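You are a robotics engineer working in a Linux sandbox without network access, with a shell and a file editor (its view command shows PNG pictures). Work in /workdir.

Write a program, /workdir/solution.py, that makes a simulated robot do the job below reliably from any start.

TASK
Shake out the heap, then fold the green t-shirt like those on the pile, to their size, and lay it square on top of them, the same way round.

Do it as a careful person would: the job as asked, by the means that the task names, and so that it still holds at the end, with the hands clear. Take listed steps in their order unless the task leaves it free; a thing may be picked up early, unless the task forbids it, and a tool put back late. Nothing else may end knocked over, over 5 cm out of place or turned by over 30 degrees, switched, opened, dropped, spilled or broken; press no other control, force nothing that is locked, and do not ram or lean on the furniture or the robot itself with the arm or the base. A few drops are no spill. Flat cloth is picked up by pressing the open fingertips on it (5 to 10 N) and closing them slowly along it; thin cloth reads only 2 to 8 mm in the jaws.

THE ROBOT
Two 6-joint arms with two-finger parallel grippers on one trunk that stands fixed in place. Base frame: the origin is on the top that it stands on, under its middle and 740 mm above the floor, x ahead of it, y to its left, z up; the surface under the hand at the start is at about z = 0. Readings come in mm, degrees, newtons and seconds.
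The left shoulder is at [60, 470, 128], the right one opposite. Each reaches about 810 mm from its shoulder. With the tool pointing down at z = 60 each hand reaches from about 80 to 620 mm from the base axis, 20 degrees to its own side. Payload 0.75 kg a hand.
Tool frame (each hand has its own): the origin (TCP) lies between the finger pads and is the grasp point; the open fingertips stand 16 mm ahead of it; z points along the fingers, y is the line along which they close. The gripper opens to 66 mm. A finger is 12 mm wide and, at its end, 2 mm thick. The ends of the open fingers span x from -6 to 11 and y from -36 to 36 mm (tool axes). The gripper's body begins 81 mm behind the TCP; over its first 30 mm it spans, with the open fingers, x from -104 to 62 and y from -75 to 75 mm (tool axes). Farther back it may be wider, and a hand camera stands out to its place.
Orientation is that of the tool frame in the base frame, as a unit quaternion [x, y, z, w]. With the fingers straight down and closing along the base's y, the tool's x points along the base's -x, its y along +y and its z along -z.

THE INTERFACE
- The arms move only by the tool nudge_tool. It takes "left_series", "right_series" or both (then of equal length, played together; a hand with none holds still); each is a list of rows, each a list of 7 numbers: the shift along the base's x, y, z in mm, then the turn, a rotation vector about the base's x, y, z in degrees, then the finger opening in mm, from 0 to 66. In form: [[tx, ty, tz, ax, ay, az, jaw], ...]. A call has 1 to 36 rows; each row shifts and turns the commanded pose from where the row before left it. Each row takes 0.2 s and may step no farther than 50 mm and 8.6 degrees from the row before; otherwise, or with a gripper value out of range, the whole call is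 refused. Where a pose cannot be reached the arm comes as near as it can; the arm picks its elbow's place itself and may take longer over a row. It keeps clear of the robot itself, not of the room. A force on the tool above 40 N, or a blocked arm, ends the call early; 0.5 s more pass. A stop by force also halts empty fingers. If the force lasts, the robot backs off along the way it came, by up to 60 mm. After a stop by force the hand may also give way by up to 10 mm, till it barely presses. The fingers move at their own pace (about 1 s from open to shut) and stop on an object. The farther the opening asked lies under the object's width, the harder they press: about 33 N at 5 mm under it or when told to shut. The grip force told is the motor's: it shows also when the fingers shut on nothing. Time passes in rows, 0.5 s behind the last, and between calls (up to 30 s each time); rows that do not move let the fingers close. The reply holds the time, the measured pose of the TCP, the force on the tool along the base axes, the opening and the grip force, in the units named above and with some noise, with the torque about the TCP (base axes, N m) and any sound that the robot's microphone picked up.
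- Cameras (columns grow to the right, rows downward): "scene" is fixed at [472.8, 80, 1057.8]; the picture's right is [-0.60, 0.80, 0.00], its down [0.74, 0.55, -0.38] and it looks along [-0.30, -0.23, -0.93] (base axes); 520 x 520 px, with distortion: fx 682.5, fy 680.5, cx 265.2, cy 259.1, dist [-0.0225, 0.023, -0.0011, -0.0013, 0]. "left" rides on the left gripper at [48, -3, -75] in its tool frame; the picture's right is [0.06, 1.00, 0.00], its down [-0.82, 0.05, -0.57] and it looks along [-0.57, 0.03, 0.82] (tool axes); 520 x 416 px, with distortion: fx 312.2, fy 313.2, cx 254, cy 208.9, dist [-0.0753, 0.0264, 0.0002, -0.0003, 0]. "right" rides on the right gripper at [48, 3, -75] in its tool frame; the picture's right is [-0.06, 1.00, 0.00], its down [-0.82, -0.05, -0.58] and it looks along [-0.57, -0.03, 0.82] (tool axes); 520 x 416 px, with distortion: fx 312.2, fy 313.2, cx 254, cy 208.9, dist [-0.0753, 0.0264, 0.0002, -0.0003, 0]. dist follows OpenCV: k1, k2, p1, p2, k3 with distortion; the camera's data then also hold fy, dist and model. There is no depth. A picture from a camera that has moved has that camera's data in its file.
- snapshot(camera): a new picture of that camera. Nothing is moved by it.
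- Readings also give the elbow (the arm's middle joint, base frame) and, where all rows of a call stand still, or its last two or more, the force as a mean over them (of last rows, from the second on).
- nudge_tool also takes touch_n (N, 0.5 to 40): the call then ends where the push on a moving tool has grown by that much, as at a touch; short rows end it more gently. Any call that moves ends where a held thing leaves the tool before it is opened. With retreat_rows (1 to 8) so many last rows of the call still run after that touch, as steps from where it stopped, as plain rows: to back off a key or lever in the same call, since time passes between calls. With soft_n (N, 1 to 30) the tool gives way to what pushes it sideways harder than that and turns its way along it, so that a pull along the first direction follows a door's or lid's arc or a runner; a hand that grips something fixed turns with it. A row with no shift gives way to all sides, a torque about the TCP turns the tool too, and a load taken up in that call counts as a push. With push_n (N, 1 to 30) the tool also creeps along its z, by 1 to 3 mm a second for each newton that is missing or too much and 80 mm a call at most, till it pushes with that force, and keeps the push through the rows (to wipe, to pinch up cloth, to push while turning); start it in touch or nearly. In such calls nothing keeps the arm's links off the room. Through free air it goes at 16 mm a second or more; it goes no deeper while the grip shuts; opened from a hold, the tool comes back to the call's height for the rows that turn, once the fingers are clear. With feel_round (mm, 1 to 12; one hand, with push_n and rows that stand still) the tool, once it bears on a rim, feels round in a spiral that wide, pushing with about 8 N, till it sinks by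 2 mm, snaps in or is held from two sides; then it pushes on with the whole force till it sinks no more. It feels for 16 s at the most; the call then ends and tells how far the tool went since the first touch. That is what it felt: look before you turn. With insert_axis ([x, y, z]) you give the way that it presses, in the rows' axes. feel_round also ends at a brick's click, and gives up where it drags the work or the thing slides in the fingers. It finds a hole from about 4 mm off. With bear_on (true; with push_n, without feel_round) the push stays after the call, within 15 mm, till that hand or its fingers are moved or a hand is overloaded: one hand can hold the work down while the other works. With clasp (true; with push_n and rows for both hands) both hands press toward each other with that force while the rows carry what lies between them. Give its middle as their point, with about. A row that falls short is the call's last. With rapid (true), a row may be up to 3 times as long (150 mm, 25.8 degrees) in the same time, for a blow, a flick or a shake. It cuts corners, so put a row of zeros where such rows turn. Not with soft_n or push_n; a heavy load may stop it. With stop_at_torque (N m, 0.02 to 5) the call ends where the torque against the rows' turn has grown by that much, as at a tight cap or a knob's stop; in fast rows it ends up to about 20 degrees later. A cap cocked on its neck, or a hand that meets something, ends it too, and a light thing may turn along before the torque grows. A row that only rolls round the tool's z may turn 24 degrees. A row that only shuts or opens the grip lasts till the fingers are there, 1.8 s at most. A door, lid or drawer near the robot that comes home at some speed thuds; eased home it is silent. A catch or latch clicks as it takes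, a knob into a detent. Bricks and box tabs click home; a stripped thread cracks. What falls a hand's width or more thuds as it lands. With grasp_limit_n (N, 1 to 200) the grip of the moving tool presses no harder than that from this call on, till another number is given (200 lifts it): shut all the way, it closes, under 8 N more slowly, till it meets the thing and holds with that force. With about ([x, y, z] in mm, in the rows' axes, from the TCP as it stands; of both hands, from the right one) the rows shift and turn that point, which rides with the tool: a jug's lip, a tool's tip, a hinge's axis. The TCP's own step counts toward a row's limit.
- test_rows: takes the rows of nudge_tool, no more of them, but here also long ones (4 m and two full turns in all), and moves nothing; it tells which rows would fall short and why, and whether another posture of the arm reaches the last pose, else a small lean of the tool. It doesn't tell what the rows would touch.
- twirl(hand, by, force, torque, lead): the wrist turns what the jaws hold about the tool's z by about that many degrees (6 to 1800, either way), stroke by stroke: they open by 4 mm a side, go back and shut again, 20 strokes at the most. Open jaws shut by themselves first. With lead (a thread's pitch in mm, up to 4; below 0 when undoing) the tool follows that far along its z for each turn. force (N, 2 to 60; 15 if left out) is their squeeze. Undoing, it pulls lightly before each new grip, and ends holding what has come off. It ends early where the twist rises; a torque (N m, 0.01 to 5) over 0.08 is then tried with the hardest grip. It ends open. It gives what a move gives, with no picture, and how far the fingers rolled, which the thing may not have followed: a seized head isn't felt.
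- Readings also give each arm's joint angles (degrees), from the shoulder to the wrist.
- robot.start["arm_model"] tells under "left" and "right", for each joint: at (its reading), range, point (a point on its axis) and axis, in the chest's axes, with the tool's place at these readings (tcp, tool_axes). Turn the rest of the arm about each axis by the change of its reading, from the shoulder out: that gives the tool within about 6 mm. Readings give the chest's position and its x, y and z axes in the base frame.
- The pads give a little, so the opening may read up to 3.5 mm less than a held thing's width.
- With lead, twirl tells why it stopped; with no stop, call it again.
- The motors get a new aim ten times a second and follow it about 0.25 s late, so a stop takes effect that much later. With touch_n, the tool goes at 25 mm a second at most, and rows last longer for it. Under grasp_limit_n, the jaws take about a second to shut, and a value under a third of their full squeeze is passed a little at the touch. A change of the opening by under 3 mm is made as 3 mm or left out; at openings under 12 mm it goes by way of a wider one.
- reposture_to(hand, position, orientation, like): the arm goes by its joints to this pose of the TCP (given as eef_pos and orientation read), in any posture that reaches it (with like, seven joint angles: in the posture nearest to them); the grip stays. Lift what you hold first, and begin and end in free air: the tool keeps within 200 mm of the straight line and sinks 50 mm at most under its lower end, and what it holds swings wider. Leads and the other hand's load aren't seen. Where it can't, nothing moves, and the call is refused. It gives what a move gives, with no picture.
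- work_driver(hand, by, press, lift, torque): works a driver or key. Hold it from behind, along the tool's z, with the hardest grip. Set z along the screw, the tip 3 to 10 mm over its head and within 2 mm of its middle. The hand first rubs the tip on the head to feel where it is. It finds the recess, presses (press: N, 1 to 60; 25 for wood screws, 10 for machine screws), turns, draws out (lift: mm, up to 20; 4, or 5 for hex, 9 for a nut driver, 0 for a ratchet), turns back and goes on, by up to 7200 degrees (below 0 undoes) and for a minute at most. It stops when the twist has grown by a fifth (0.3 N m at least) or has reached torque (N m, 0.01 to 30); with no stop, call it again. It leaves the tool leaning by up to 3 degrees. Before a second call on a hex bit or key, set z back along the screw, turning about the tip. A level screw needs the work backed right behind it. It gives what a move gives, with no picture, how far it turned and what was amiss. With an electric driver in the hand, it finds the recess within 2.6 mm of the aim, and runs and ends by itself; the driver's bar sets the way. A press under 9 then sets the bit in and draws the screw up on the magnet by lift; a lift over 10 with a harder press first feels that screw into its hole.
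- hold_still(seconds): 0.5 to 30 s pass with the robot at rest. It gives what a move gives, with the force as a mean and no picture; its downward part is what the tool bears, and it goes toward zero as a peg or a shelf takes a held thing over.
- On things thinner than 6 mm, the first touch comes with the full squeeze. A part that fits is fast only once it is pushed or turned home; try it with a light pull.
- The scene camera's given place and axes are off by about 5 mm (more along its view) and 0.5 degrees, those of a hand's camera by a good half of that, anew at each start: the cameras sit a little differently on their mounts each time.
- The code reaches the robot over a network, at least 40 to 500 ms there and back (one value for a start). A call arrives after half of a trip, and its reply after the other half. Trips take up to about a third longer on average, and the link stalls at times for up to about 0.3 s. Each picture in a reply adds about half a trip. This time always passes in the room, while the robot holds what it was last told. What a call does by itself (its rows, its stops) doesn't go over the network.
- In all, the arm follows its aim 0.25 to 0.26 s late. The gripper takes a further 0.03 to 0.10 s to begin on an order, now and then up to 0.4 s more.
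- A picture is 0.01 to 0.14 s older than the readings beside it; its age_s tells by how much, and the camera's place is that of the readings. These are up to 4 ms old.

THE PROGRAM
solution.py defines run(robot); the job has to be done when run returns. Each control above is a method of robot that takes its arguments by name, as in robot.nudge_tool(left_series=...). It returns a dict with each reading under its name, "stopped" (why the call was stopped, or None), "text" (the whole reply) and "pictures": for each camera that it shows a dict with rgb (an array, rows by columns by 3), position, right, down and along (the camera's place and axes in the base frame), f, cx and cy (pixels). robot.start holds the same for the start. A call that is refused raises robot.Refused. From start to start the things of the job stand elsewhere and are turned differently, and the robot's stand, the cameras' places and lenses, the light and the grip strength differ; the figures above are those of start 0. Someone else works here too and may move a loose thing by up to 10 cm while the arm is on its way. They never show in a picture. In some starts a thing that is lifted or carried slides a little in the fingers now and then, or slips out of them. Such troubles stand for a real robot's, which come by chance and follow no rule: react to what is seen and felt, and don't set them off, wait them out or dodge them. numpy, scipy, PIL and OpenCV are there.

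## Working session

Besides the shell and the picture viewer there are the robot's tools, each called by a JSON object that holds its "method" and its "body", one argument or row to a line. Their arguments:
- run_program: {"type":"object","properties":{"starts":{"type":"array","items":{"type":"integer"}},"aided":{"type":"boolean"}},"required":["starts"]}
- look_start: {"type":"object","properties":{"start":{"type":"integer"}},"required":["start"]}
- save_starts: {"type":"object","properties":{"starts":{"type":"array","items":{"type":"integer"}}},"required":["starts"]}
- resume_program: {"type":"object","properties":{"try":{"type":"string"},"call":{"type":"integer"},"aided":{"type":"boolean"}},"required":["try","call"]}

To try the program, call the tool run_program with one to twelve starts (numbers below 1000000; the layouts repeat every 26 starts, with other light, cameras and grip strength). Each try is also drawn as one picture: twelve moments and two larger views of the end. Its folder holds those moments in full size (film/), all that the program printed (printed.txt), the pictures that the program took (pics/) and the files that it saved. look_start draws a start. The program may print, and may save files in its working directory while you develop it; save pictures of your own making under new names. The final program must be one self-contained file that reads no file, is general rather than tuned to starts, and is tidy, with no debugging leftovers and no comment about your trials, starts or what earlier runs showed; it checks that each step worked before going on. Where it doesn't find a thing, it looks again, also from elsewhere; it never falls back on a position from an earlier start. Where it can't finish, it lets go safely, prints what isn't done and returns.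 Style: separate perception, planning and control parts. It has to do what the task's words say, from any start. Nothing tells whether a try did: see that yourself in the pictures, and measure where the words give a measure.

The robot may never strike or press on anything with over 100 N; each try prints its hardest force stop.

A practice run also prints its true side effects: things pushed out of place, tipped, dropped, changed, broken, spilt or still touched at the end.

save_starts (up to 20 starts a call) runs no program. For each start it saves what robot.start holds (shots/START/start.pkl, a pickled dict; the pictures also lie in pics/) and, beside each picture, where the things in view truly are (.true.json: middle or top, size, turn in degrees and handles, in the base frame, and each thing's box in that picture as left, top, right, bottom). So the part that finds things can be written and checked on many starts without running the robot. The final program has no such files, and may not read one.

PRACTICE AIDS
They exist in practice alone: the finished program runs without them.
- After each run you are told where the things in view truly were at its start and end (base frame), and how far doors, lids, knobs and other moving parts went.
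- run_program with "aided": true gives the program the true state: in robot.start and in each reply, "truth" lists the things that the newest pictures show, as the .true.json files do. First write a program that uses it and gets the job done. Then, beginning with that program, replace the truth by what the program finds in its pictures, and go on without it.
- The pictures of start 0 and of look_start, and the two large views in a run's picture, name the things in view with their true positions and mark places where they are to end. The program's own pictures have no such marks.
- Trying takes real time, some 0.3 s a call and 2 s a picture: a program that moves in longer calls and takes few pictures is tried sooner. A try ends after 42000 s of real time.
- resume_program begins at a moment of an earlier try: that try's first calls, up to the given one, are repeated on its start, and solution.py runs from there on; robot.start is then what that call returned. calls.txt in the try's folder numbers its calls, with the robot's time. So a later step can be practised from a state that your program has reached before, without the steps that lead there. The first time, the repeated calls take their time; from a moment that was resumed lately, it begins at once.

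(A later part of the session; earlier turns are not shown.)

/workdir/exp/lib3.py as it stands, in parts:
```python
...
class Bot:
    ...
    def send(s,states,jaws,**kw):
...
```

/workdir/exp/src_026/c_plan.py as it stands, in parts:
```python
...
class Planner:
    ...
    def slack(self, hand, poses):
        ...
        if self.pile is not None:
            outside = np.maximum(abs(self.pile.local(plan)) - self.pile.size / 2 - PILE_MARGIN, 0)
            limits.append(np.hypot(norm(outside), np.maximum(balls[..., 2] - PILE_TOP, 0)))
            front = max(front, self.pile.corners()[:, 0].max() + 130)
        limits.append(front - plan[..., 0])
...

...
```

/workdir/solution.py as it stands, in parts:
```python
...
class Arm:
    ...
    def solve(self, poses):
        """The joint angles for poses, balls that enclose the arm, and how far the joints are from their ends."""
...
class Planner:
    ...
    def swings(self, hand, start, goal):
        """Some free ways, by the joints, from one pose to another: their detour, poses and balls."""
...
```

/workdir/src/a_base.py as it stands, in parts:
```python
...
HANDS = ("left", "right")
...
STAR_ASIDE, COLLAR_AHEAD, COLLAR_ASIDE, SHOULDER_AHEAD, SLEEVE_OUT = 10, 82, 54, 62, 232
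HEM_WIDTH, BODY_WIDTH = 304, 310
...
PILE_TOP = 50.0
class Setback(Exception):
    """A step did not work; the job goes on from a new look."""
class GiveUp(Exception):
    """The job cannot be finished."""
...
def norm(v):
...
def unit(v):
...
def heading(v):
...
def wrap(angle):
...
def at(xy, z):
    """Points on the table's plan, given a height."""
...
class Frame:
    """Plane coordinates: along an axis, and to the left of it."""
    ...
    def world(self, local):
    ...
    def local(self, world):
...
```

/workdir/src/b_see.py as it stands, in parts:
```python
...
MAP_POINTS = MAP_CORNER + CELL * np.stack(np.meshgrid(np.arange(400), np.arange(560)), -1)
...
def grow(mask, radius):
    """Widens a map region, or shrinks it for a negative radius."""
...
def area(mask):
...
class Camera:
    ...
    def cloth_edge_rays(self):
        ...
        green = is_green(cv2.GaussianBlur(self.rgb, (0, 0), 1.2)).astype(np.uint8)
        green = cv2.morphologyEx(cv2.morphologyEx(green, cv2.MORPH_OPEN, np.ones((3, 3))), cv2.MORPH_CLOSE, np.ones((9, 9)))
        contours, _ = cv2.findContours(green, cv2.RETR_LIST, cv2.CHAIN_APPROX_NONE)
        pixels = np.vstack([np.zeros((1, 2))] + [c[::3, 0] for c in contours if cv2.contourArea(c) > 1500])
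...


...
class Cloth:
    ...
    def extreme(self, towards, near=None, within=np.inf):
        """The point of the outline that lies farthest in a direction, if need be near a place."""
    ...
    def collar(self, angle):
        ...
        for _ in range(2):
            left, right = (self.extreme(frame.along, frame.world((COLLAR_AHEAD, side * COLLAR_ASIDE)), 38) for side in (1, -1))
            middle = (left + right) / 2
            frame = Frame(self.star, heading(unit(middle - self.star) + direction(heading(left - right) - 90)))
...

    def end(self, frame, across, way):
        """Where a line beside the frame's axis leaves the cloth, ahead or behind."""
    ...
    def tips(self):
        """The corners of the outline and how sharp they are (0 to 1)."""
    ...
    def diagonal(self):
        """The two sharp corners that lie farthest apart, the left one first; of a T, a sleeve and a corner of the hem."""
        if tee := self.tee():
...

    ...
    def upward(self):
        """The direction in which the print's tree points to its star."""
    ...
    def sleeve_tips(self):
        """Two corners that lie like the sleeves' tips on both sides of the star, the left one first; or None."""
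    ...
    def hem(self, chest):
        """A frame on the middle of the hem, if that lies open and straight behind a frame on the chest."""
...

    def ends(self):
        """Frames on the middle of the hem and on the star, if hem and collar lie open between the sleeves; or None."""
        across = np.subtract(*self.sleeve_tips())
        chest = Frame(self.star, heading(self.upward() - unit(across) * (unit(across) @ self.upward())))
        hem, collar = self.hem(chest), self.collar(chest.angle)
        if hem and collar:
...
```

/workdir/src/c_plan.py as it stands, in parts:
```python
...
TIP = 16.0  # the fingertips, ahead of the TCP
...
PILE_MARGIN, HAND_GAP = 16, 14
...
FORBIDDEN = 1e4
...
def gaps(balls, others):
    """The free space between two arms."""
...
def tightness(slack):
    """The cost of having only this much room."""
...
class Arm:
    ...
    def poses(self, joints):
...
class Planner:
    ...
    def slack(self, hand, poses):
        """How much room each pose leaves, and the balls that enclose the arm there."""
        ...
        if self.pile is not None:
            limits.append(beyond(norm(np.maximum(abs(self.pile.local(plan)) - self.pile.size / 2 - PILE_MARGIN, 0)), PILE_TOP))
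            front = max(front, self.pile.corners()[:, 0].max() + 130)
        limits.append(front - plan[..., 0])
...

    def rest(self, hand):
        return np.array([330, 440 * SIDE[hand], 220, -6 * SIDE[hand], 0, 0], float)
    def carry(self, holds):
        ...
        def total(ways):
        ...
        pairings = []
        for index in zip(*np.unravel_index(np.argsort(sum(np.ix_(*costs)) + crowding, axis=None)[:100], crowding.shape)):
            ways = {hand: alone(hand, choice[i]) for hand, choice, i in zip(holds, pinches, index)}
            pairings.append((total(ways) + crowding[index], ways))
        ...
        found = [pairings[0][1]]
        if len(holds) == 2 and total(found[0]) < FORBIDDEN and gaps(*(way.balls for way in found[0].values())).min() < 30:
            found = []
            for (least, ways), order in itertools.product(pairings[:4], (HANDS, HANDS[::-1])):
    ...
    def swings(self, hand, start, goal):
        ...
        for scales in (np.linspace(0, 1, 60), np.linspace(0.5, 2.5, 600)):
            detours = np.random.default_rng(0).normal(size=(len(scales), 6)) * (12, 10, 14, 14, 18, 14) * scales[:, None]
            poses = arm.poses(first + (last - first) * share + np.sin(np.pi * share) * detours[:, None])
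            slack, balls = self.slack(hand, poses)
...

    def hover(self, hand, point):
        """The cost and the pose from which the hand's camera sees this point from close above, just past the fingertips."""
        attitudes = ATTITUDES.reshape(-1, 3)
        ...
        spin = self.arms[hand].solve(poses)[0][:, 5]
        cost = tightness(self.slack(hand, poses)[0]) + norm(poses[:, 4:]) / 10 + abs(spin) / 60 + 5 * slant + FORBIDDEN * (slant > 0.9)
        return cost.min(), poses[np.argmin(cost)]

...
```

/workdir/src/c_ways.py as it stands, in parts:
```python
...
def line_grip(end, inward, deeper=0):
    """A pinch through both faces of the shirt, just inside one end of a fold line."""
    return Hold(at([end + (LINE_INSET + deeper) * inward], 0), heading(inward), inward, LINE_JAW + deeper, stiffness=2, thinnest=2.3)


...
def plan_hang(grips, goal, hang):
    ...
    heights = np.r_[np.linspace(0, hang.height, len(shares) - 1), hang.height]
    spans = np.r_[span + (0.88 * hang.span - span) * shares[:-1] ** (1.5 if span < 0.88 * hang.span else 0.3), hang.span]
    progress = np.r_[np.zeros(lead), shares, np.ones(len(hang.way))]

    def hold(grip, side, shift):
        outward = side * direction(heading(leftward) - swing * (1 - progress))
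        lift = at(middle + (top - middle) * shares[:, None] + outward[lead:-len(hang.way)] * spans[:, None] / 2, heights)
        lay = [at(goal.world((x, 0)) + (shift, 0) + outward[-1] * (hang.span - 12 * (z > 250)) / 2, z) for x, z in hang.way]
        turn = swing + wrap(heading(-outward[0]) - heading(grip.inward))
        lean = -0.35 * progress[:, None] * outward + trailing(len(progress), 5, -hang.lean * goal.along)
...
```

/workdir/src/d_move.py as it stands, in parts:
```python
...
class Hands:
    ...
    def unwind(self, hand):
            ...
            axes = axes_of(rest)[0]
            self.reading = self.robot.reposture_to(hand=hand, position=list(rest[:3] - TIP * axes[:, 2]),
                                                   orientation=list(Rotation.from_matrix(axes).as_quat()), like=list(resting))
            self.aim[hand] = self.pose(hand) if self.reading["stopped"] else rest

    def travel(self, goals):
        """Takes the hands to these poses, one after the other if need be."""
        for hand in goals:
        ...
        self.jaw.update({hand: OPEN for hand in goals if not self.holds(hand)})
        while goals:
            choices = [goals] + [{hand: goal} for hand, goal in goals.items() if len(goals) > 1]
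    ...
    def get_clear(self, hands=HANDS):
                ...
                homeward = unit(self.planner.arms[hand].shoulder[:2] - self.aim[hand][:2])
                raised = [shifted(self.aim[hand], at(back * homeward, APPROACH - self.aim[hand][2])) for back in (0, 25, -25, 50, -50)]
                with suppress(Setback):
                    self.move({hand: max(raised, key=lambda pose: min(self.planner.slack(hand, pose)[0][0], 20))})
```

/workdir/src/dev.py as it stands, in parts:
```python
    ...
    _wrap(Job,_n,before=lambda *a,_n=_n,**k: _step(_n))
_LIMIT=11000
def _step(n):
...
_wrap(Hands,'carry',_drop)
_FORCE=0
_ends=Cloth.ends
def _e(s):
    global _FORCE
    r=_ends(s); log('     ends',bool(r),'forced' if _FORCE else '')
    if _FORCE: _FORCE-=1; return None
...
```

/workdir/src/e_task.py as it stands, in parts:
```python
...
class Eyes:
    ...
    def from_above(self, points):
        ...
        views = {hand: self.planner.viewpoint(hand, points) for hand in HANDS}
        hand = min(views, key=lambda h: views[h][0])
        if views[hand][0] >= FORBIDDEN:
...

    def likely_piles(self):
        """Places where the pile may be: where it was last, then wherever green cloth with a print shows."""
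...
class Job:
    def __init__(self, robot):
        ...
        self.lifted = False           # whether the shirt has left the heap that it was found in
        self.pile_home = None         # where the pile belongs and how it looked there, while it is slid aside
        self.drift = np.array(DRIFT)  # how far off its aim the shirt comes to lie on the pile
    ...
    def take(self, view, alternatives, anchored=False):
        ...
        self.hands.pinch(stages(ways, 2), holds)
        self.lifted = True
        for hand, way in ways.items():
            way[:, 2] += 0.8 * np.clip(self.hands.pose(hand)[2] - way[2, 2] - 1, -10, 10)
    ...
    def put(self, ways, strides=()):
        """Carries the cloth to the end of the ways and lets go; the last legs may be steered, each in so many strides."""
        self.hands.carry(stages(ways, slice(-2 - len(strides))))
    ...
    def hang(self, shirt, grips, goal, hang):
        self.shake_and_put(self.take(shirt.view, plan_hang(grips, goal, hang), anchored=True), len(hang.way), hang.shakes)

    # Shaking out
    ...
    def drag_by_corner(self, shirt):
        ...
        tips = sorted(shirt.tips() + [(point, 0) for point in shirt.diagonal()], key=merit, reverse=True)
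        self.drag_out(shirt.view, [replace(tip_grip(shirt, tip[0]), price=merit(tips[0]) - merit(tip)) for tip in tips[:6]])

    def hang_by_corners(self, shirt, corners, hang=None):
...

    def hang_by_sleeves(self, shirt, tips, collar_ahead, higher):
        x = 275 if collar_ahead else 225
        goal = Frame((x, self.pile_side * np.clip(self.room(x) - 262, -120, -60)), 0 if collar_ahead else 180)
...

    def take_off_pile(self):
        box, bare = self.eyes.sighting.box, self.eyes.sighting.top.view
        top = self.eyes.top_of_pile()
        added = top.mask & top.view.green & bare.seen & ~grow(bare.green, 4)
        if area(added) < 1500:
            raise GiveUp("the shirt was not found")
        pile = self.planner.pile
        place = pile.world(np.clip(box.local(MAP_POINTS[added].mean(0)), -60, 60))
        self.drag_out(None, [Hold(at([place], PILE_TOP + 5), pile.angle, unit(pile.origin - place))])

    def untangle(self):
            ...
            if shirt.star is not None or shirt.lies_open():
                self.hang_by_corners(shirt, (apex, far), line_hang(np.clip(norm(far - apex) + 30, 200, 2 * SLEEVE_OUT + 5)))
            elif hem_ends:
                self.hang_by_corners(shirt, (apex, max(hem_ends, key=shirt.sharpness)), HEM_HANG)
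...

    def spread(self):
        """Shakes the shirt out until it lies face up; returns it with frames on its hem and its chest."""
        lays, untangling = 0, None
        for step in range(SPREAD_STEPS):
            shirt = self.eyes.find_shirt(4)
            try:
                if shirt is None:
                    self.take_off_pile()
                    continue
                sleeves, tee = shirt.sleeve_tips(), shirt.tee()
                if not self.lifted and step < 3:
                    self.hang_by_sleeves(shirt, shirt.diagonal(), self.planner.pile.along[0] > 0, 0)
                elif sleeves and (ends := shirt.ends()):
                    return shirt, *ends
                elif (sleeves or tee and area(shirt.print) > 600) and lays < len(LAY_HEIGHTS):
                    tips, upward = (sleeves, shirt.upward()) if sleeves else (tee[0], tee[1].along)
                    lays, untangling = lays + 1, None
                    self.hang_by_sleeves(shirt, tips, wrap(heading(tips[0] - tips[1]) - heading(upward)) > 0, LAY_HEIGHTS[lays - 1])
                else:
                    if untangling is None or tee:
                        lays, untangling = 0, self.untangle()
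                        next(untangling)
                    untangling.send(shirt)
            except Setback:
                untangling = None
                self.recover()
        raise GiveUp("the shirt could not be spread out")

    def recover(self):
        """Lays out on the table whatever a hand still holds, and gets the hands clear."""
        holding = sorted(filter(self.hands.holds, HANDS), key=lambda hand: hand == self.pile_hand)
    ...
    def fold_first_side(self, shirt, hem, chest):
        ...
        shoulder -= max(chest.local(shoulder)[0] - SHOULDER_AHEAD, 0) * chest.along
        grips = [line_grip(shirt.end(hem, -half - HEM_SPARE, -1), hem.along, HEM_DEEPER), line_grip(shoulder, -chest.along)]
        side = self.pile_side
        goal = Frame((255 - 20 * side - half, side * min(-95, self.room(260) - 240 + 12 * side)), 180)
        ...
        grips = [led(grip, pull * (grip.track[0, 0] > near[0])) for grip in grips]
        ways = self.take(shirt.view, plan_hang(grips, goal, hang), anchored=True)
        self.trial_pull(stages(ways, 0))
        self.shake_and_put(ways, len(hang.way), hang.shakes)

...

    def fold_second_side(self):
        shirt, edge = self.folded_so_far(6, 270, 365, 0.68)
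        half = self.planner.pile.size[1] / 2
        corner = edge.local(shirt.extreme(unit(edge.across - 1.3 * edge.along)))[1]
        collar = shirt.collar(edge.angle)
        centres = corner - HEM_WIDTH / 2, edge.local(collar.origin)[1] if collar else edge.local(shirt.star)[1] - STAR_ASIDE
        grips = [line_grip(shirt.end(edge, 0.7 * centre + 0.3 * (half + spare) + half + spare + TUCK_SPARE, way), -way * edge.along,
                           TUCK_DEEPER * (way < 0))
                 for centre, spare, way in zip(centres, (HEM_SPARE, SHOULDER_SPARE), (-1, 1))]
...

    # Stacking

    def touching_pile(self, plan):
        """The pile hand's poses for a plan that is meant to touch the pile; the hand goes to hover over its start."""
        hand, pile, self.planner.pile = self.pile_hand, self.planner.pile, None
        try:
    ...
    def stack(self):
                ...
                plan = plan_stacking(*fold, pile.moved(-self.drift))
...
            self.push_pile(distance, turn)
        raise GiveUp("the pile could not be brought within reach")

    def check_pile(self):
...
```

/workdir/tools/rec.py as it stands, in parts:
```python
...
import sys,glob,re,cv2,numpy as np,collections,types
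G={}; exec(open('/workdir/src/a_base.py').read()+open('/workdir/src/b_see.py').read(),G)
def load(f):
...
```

```bash
cd /workdir/tools && cat > _e.py <<'E'
from ed import *
cut('e_task.py','    def spread(self','    def recover(','''    def spread(self):
        """Shakes the shirt out until it lies face up; returns it with frames on its hem and its chest."""
        lays, setbacks, untangling = 0, 0, None
        for _ in range(SPREAD_STEPS):
            shirt = self.eyes.find_shirt(4)
            sleeves = shirt and shirt.sleeves()
            try:
                if shirt is None:
                    self.take_off_pile()
                elif setbacks >= (2 if self.lifted else 3):
                    self.drag_by_corner(shirt)
                elif not self.lifted:
                    self.hang_by_sleeves(shirt, shirt.diagonal(), self.planner.pile.along, 0)
                elif ends := shirt.ends():
                    return shirt, *ends
                elif sleeves and lays < len(LAY_HEIGHTS):
                    lays, untangling = lays + 1, None
                    self.hang_by_sleeves(shirt, *sleeves, LAY_HEIGHTS[lays - 1])
                else:
                    if untangling is None or shirt.tee():
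                        lays, untangling = 0, self.untangle()
                        next(untangling)
                    untangling.send(shirt)
                setbacks = 0
            except Setback:
                setbacks, untangling = setbacks + 1, None
                self.recover()
        raise GiveUp("the shirt could not be spread out")

''')
sub('e_task.py','''    def hang_by_sleeves(self, shirt, tips, collar_ahead, higher):
''','''    def hang_by_sleeves(self, shirt, tips, upward, higher):
        """Shakes the shirt by its sleeves and lays it down face up, with a stroke back that draws out its collar."""
        collar_ahead = wrap(heading(tips[0] - tips[1]) - heading(upward)) > 0
''')
sub('b_see.py','''    def ends(self):''','''    def sleeves(self):
        """The sleeves' tips and the direction of the collar, if they are spread out and the print shows; or None."""
        if tips := self.sleeve_tips():
            return tips, self.upward()
        tee = self.tee()
        return (tee[0], tee[1].along) if tee and area(self.print) > 600 else None

    def ends(self):''')
sub('b_see.py','''        across = np.subtract(*self.sleeve_tips())
        chest = Frame(self.star, heading(self.upward() - unit(across) * (unit(across) @ self.upward())))
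''','''        tips = self.sleeve_tips()
        if tips is None:
            return None
        across = unit(tips[0] - tips[1])
        chest = Frame(self.star, heading(self.upward() - across * (across @ self.upward())))
''')
sub('b_see.py','''        green = cv2.morphologyEx(cv2.morphologyEx(green, cv2.MORPH_OPEN, np.ones((3, 3))), cv2.MORPH_CLOSE, np.ones((9, 9)))
''','''        green = cv2.morphologyEx(green, cv2.MORPH_OPEN, np.ones((3, 3)))
        green = cv2.morphologyEx(green, cv2.MORPH_CLOSE, np.ones((9, 9)))
''')
sub('b_see.py','side * COLLAR_ASIDE)), 38) for side in (1, -1))','side * COLLAR_ASIDE)), 38)\n                           for side in (1, -1))')
sub('b_see.py','''"""The two sharp corners that lie farthest apart, the left one first; of a T, a sleeve and a corner of the hem."""''','''"""The two sharp corners that lie farthest apart, the left one first; of a T, a sleeve and a hem corner."""''')
sub('c_plan.py','''            limits.append(beyond(norm(np.maximum(abs(self.pile.local(plan)) - self.pile.size / 2 - PILE_MARGIN, 0)), PILE_TOP))
''','''            outside = np.maximum(abs(self.pile.local(plan)) - self.pile.size / 2 - PILE_MARGIN, 0)
            limits.append(beyond(norm(outside), PILE_TOP))
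''')
sub('c_plan.py','''        for index in zip(*np.unravel_index(np.argsort(sum(np.ix_(*costs)) + crowding, axis=None)[:100], crowding.shape)):
''','''        promising = np.argsort(sum(np.ix_(*costs)) + crowding, axis=None)[:100]
        for index in zip(*np.unravel_index(promising, crowding.shape)):
''')
sub('c_plan.py','''        if len(holds) == 2 and total(found[0]) < FORBIDDEN and gaps(*(way.balls for way in found[0].values())).min() < 30:
''','''        crowded = len(holds) == 2 and gaps(*(way.balls for way in found[0].values())).min() < 30
        if crowded and total(found[0]) < FORBIDDEN:
''')
sub('c_plan.py','''            detours = np.random.default_rng(0).normal(size=(len(scales), 6)) * (12, 10, 14, 14, 18, 14) * scales[:, None]
''','''            detours = np.random.default_rng(0).normal(0, np.outer(scales, (12, 10, 14, 14, 18, 14)))
''')
sub('c_plan.py','''"""The cost and the pose from which the hand's camera sees this point from close above, just past the fingertips."""''','''"""The cost and the pose from which the hand's camera sees this point from close above, past the fingertips."""''')
sub('c_plan.py','''        cost = tightness(self.slack(hand, poses)[0]) + norm(poses[:, 4:]) / 10 + abs(spin) / 60 + 5 * slant + FORBIDDEN * (slant > 0.9)
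''','''        cost = (tightness(self.slack(hand, poses)[0]) + norm(poses[:, 4:]) / 10 + abs(spin) / 60
                + 5 * slant + FORBIDDEN * (slant > 0.9))
''')
sub('c_ways.py','''LINE_JAW + deeper, stiffness=2, thinnest=2.3)''','''LINE_JAW + deeper,
                stiffness=2, thinnest=2.3)''')
sub('c_ways.py','''    spans = np.r_[span + (0.88 * hang.span - span) * shares[:-1] ** (1.5 if span < 0.88 * hang.span else 0.3), hang.span]
''','''    loose = 0.88 * hang.span
    spans = np.r_[span + (loose - span) * shares[:-1] ** (1.5 if span < loose else 0.3), hang.span]
    middles = middle + (top - middle) * shares[:, None]
''')
sub('c_ways.py','at(middle + (top - middle) * shares[:, None] + outward','at(middles + outward')
sub('c_ways.py','/ 2, z) for x, z in hang.way]','/ 2, z)\n               for x, z in hang.way]')
sub('d_move.py','''            self.reading = self.robot.reposture_to(hand=hand, position=list(rest[:3] - TIP * axes[:, 2]),
                                                   orientation=list(Rotation.from_matrix(axes).as_quat()), like=list(resting))
''','''            position, orientation = rest[:3] - TIP * axes[:, 2], Rotation.from_matrix(axes).as_quat()
            self.reading = self.robot.reposture_to(hand=hand, position=position.tolist(),
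                                                   orientation=orientation.tolist(), like=resting.tolist())
''')
sub('d_move.py','self.aim[hand][2])) for back in (0, 25, -25, 50, -50)]','self.aim[hand][2]))\n                          for back in (0, 25, -25, 50, -50)]')
sub('e_task.py','''"""Carries the cloth to the end of the ways and lets go; the last legs may be steered, each in so many strides."""''','''"""Carries the cloth to the end of the ways and lets go; the last legs are steered, each in so many strides."""''')
sub('e_task.py','''        self.shake_and_put(self.take(shirt.view, plan_hang(grips, goal, hang), anchored=True), len(hang.way), hang.shakes)
''','''        ways = self.take(shirt.view, plan_hang(grips, goal, hang), anchored=True)
        self.shake_and_put(ways, len(hang.way), hang.shakes)
''')
sub('e_task.py','''        self.drag_out(shirt.view, [replace(tip_grip(shirt, tip[0]), price=merit(tips[0]) - merit(tip)) for tip in tips[:6]])
''','''        grips = [replace(tip_grip(shirt, tip[0]), price=merit(tips[0]) - merit(tip)) for tip in tips[:6]]
        self.drag_out(shirt.view, grips)
''')
sub('e_task.py','''                self.hang_by_corners(shirt, (apex, far), line_hang(np.clip(norm(far - apex) + 30, 200, 2 * SLEEVE_OUT + 5)))
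''','''                length = np.clip(norm(far - apex) + 30, 200, 2 * SLEEVE_OUT + 5)
                self.hang_by_corners(shirt, (apex, far), line_hang(length))
''')
sub('e_task.py','hem.along, HEM_DEEPER), line_grip(shoulder, -chest.along)]','hem.along, HEM_DEEPER),\n                 line_grip(shoulder, -chest.along)]')
cut('e_task.py','    def fold_second_side(self','    # Stacking','''    def fold_second_side(self):
        """Tucks the other side under, along a line that weighs the shirt's middle against the strip's width."""
        shirt, edge = self.folded_so_far(6, 270, 365, 0.68)
        corner = edge.local(shirt.extreme(unit(edge.across - 1.3 * edge.along)))[1]
        collar = shirt.collar(edge.angle)
        neck = edge.local(collar.origin)[1] if collar else edge.local(shirt.star)[1] - STAR_ASIDE

        def grip(middle, spare, way, deeper):
            half = self.planner.pile.size[1] / 2 + spare
            line = 0.7 * (middle + half) + 0.3 * 2 * half + TUCK_SPARE
            return line_grip(shirt.end(edge, line, way), -way * edge.along, deeper)

        grips = [grip(corner - HEM_WIDTH / 2, HEM_SPARE, -1, TUCK_DEEPER), grip(neck, SHOULDER_SPARE, 1, 0)]
        self.put(self.take(shirt.view, plan_tuck(grips, edge.across)), TUCK_STRIDES)

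''')
sub('dev.py',"    r=_ends(s); log('     ends',bool(r),'forced' if _FORCE else '')","    r=_ends(s)")
E
python _e.py; export OMP_NUM_THREADS=1; python make.py; (python fake.py 0 21; SLIP=2 python fake.py 1 7 21; ) & (SLIP=2 python fake.py 12 3; SLIP=1 HAND=right python fake.py 15 19 4); wait; for s in 1 12 15 21; do grep -E "STEP|SETBACK|Error" /tmp/fk/$s/log.txt | cut -c5-60 | tr '\n' ' '; echo; done
```

```text
[]
0 t 180 cpu 23 slack -12 gap 33 pushed ['FAKE slack left -12.0 [409. 398.  10. -83.  -0.  11.]', 'FAKE slack left -12.0 [423. 137.  10. -90.  -0. -11.]']
Starting over: the cloth slipped out of the fingers
12 t 227 cpu 43 slack 1 gap 33 plan_stacking ['SETBACK in carry : the cloth slipped out of the fingers']
21 t 135 cpu 27 slack -3 gap 19 plan_stacking []
Starting over: the cloth slipped out of the fingers
3 t 269 cpu 44 slack -12 gap 33 pushed ['SETBACK in carry : the cloth slipped out of the fingers', 'FAKE slack left -12.0 [376. 421.  10. -84.  -0.   0.]', 'FAKE slack left -12.0 [387. 161.   9. -91.  -0. -22.]']
Starting over: the cloth slipped out of the fingers
1 t 233 cpu 43 slack -0 gap 24 plan_stacking ['SETBACK in carry : the cloth slipped out of the fingers']
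Starting over: the cloth slipped out of the fingers
7 t 252 cpu 49 slack -0 gap 20 plan_stacking ['SETBACK in carry : the cloth slipped out of the fingers']
Starting over: there is no free way for the hands
Starting over: there is no free way for the hands
Starting over: there is no free way for the hands
Starting over: there is no free way for the hands
Starting over: there is no free way for the hands
Not done: the shirt does not lie neatly folded on the pile
15 t 167 cpu 57 slack 3 gap 56 plan_hang ['SETBACK in carry : the cloth slipped out of the fingers', 'SETBACK in travel : there is no free way for the hands', 'SETBACK in travel : there is no free way for the hands']
19 t 209 cpu 39 slack -4 gap 28 plan_stacking ['SETBACK in carry : the cloth slipped out of the fingers']
Starting over: the cloth slipped out of the fingers
21 t 238 cpu 50 slack -2 gap 22 plan_stacking ['SETBACK in carry : the cloth slipped out of the fingers']
4 t 277 cpu 48 slack -12 gap 18 pushed ['SETBACK in carry : the cloth slipped out of the fingers', 'FAKE slack left -12.0 [328. 389.  10. -74.  -0.  11.]', 'FAKE slack left -12.0 [387. 153.  10. -77.  -0. -11.]']
 hang_by_sleeves  fold_first_side ACK in carry : the cloth slipped out of the fingers  recover  hang_by_corners  hang_by_corners  hang_by_sleeves  fold_first_side  fold_second_side  stack  check_pile 
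 hang_by_sleeves  fold_first_side ACK in carry : the cloth slipped out of the fingers  recover  hang_by_corners  hang_by_corners  hang_by_sleeves  fold_first_side  fold_second_side  stack  check_pile 
 hang_by_sleeves ACK in carry : the cloth slipped out of the fingers  recover  hang_by_corners  hang_by_corners  hang_by_sleeves  fold_first_side ACK in travel : there is no free way for the hands  recover  fold_first_side ACK in travel : there is no free way for the hands  recover  fold_first_side ACK in travel : there is no free way for the hands  recover  fold_first_side ACK in travel : there is no free way for the hands  recover  fold_first_side ACK in travel : there is no free way for the hands  recover 
 hang_by_sleeves  fold_first_side ACK in carry : the cloth slipped out of the fingers  recover  hang_by_corners  hang_by_corners  hang_by_sleeves  fold_first_side  fold_second_side  stack  check_pile 
```

```bash
cd /workdir/tools && export OMP_NUM_THREADS=1; grep -B4 -m1 "no free way" /tmp/fk/15/log.txt | cut -c1-220; cat > _c.py <<'E'
import os,sys,numpy as np,pickle
os.environ.update(SLIP='1',HAND='right')
from fake import Fake
os.chdir('/tmp/fk/15'); G={'__name__':'__main__'}; exec(open('/workdir/solution.py').read(),G); r=Fake(15,G); f=G['Planner'].route
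np.set_printoptions(suppress=True,precision=0,linewidth=200)
def g(s,a,b):
    x=f(s,a,b)
    if x is None:
        for h in b: print(h,a[h],b[h],len(s.swings(h,a[h],b[h])),s.slack(h,[a[h],b[h]])[0],s.arms[h].solve([a[h],b[h]])[0])
        print()
        if len(b)==1:
            J=s.arms[h].solve([a[h],b[h]])[0]; P=s.arms[h].poses(np.linspace(*J,16)); print(np.c_[P,s.slack(h,P)[0]].T); g.n+=1
            if g.n>1: os._exit(0)
    return x
g.n=0; G['Planner'].route=g; sys.stdout.reconfigure(line_buffering=True); G['run'](r)
E
python _c.py
```

```text
PLAN_HANG ([183, 95], 180.0, 0)
  plan cost 65.3 cpu 2.1 ('l', [350, 167, -179, 0, 11], [165, 273, -90, -12, 11]) ('r', [168, 172, 60, 0, 22], [165, -83, 150, -12, 11])
  plan cost 82.9 cpu 2.1 ('l', [350, 167, -179, 0, 11], [190, 273, -90, -12, 22]) ('r', [168, 172, 60, 0, 22], [190, -83, 150, -12, 0])
  plan cost 81.9 cpu 2.2 ('l', [350, 167, -179, 0, 11], [140, 273, -90, 36, 0]) ('r', [168, 172, 60, 0, 22], [140, -83, 150, -12, 11])
SETBACK in travel : there is no free way for the hands
left [330. 440. 220.  -6.   0.   0.] [ 333.  185.  130. -179.  -12.   11.] 11 [27. 30.] [[ -6. -17. 106.   0.  91.  -0.]
 [-46.  20.  80.   0.  96. 132.]]
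right [ 330. -440.  220.    6.    0.    0.] [164. 147. 130.  60.   0.  22.] 10 [27. 10.] [[  6. -17. 106.  -0.  91.   0.]
 [ 83.  44.  40.  -9.  75.  24.]]

right [ 330. -440.  220.    6.    0.    0.] [164. 147. 130.  60.   0.  22.] 10 [27. 10.] [[  6. -17. 106.  -0.  91.   0.]
 [ 83.  44.  40.  -9.  75.  24.]]

[[ 330.  353.  373.  389.  401.  408.  410.  407.  397.  381.  359.  331.  297.  258.  213.  164.]
 [-440. -413. -381. -346. -307. -265. -221. -175. -129.  -83.  -37.    7.   48.   85.  119.  147.]
 [ 220.  223.  225.  225.  224.  221.  217.  212.  206.  198.  189.  179.  168.  157.  144.  130.]
 [   6.   10.   13.   17.   20.   24.   27.   31.   35.   38.   42.   46.   49.   53.   57.   60.]
 [   0.   -1.   -1.   -1.   -2.   -2.   -2.   -2.   -2.   -2.   -2.   -2.   -1.   -1.   -1.    0.]
 [   0.    1.    3.    4.    6.    7.    9.   10.   12.   13.   15.   16.   18.   19.   21.   22.]
 [  27.   29.   34.   44.   50.   48.   52.   62.   71.   59.   49.   40.   31.   23.   16.   10.]]
Starting over: there is no free way for the hands
left [330. 440. 220.  -6.   0.   0.] [ 333.  185.  130. -179.  -12.   11.] 11 [27. 30.] [[ -6. -17. 106.   0.  91.  -0.]
 [-46.  20.  80.   0.  96. 132.]]
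right [ 330. -440.  220.    6.    0.    0.] [164. 147. 130.  60.   0.  22.] 10 [27. 10.] [[  6. -17. 106.  -0.  91.   0.]
 [ 83.  44.  40.  -9.  75.  24.]]

right [ 330. -440.  220.    6.    0.    0.] [164. 147. 130.  60.   0.  22.] 10 [27. 10.] [[  6. -17. 106.  -0.  91.   0.]
 [ 83.  44.  40.  -9.  75.  24.]]

[[ 330.  353.  373.  389.  401.  408.  410.  407.  397.  381.  359.  331.  297.  258.  213.  164.]
 [-440. -413. -381. -346. -307. -265. -221. -175. -129.  -83.  -37.    7.   48.   85.  119.  147.]
 [ 220.  223.  225.  225.  224.  221.  217.  212.  206.  198.  189.  179.  168.  157.  144.  130.]
 [   6.   10.   13.   17.   20.   24.   27.   31.   35.   38.   42.   46.   49.   53.   57.   60.]
 [   0.   -1.   -1.   -1.   -2.   -2.   -2.   -2.   -2.   -2.   -2.   -2.   -1.   -1.   -1.    0.]
 [   0.    1.    3.    4.    6.    7.    9.   10.   12.   13.   15.   16.   18.   19.   21.   22.]
 [  27.   29.   34.   44.   50.   48.   52.   62.   71.   59.   49.   40.   31.   23.   16.   10.]]
```

```bash
cd /workdir/tools && cat > _e.py <<'E'
from ed import *
cut('d_move.py','        while goals:','    def rest(self','''        for route in self.planner.routes(self.aim, goals):
            self.move(route)

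''')
sub('c_plan.py','''    def hover(self, hand, point):''','''    def routes(self, starts, goals):
        """Routes that bring the hands to their goals: together if they can, else one after the other."""
        if not goals:
            return []
        if together := self.route(starts, goals):
            return [together]
        for first, second in itertools.permutations(goals, 2):
            between = starts | {first: goals[first]}
            in_turn = [self.route(starts, {first: goals[first]}), self.route(between, {second: goals[second]})]
            if all(in_turn):
                return in_turn
        raise Setback("there is no free way for the hands")

    def hover(self, hand, point):''')
sub('d_move.py','"""Takes the hands to these poses, one after the other if need be."""','"""Takes the hands to these poses through free air."""')
cut('e_task.py','        hand = min(views, key=lambda h: views[h][0])','    def likely_piles','''        for hand in sorted((hand for hand in HANDS if views[hand][0] < FORBIDDEN), key=lambda hand: views[hand][0]):
            with suppress(Setback):
                self.hands.rest(**{hand: views[hand][1]})
                return hand
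        raise Setback("no hand can look there")

''')
E
python _e.py; export OMP_NUM_THREADS=1; python make.py; (SLIP=1 HAND=right python fake.py 15 1 7 21 33 41 ) & (SLIP=1 python fake.py 15 12 2 5 6 9); wait
```

```text
[]
15 t 207 cpu 40 slack -2 gap 28 plan_stacking ['SETBACK in carry : the cloth slipped out of the fingers']
15 t 232 cpu 42 slack -2 gap 28 plan_stacking ['SETBACK in carry : the cloth slipped out of the fingers']
1 t 208 cpu 41 slack 2 gap 22 plan_stacking ['SETBACK in carry : the cloth slipped out of the fingers']
12 t 204 cpu 39 slack 1 gap 34 plan_stacking ['SETBACK in carry : the cloth slipped out of the fingers']
7 t 204 cpu 42 slack -1 gap 22 plan_stacking ['SETBACK in carry : the cloth slipped out of the fingers']
2 t 218 cpu 47 slack 3 gap 31 plan_stacking ['SETBACK in carry : the cloth slipped out of the fingers']
21 t 211 cpu 45 slack -3 gap 19 plan_stacking ['SETBACK in carry : the cloth slipped out of the fingers']
5 t 205 cpu 44 slack 1 gap 32 plan_stacking ['SETBACK in carry : the cloth slipped out of the fingers']
33 t 203 cpu 42 slack -1 gap 25 plan_stacking ['SETBACK in carry : the cloth slipped out of the fingers']
6 t 242 cpu 50 slack -12 gap 33 pushed ['SETBACK in carry : the cloth slipped out of the fingers', 'FAKE slack left -12.0 [298. 383.  10. -71.   0.  11.]', 'FAKE slack left -12.0 [372. 156.   9. -72.  -0. -22.]']
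41 t 207 cpu 40 slack -2 gap 23 plan_stacking ['SETBACK in carry : the cloth slipped out of the fingers']
9 t 205 cpu 44 slack 1 gap 27 plan_stacking ['SETBACK in carry : the cloth slipped out of the fingers']
```

```bash
cd /workdir/tools && cat > _e.py <<'E'
from ed import *
sub('dev.py','_FORCE=0\n','''_REJECT=0
def _rej(r,s,*a):
    global _REJECT
    if _REJECT: _REJECT-=1; s.square=False; log('DROP forced reject')
_wrap(Fit,'__init__',_rej)
_FORCE=0
''')
sub('dev.py','_LIMIT=11000','_LIMIT=10000')
E
python _e.py; export OMP_NUM_THREADS=1; python make.py hash "_DROP=('fold_first_side','left')" "_DROP=('stack','right')" "_REJECT=1" "_DROP=('hang_by_sleeves','right')" "_DROP=('fold_second_side','left')"; (python fake.py 0 1 & python fake.py 2 7; wait)
python - <<'E'
import numpy as np
r=np.random.default_rng(36); S=[int(x) for x in r.integers(100000,199999,12)]; print(S,[s%26 for s in S])
E
```

```text
[]
Starting over: the shirt does not lie neatly on the pile
Not done: the shirt was not found
0 t 212 cpu 28 slack -12 gap 33 pushed ['FAKE slack left -12.0 [409. 398.  10. -83.  -0.  11.]', 'SETBACK in check_pile : the shirt does not lie neatly on the pile', 'SETBACK in take_off_pile : the shirt was not found']
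Starting over: the shirt does not lie neatly on the pile
Not done: the shirt was not found
2 t 176 cpu 30 slack 3 gap 31 plan_stacking ['SETBACK in check_pile : the shirt does not lie neatly on the pile', 'SETBACK in take_off_pile : the shirt was not found']
7 t 131 cpu 24 slack -1 gap 20 plan_stacking []
Starting over: the shirt does not lie neatly on the pile
Not done: the shirt was not found
1 t 167 cpu 28 slack 2 gap 22 plan_stacking ['SETBACK in check_pile : the shirt does not lie neatly on the pile', 'SETBACK in take_off_pile : the shirt was not found']
[138318, 118063, 142466, 139823, 143769, 189382, 193949, 140338, 192193, 168299, 145213, 151107] [24, 23, 12, 21, 15, 24, 15, 16, 1, 1, 3, 21]
```

```bash
cd /workdir/tools && cat > _e.py <<'E'
from ed import *
cut('e_task.py','    def take_off_pile(self','        self.drag_out(None','''    def take_off_pile(self):
        """Draws the shirt off the pile, by a pinch toward where it juts out over that."""
        pile, box, bare = self.planner.pile, self.eyes.sighting.box, self.eyes.sighting.top.view
        top = self.eyes.top_of_pile()
        added = top.mask & top.view.green & bare.seen & ~grow(bare.green, 4)
        if area(added) < 1500 and not self.stacked:
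            raise GiveUp("the shirt was not found")
        place = pile.world(np.clip(box.local(MAP_POINTS[added].mean(0)), -60, 60)) if added.any() else pile.origin
''')
sub('e_task.py','''        self.lifted = True
''','''        self.lifted, self.stacked = True, False
''')
sub('e_task.py','''        self.pile_home = None ''','''        self.stacked = False          # whether it was last let go on the pile
        self.pile_home = None ''')
sub('e_task.py','''                return self.put(self.take(strip.view, plan, anchored=True), STACK_STRIDES)
''','''                self.put(self.take(strip.view, plan, anchored=True), STACK_STRIDES)
                self.stacked = True
                return
''')
E
python _e.py; export OMP_NUM_THREADS=1; python make.py hash "_DROP=('fold_first_side','left')" "_DROP=('stack','right')" "_REJECT=1" "_DROP=('hang_by_sleeves','right')" "_DROP=('fold_second_side','left')"; (python fake.py 0 1 & python fake.py 2 21; wait)
```

```text
[]
Starting over: the shirt does not lie neatly on the pile
0 t 417 cpu 67 slack -12 gap 33 pushed ['FAKE slack left -12.0 [409. 398.  10. -83.  -0.  11.]', 'SETBACK in check_pile : the shirt does not lie neatly on the pile', 'FAKE slack left -12.0 [424. 137.  10. -90.  -0. -11.]']
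Starting over: the shirt does not lie neatly on the pile
2 t 383 cpu 72 slack 0 gap 31 plan_stacking ['SETBACK in check_pile : the shirt does not lie neatly on the pile']
21 t 137 cpu 28 slack -3 gap 19 plan_stacking []
Starting over: the shirt does not lie neatly on the pile
1 t 343 cpu 60 slack -1 gap 22 plan_stacking ['SETBACK in check_pile : the shirt does not lie neatly on the pile']
```

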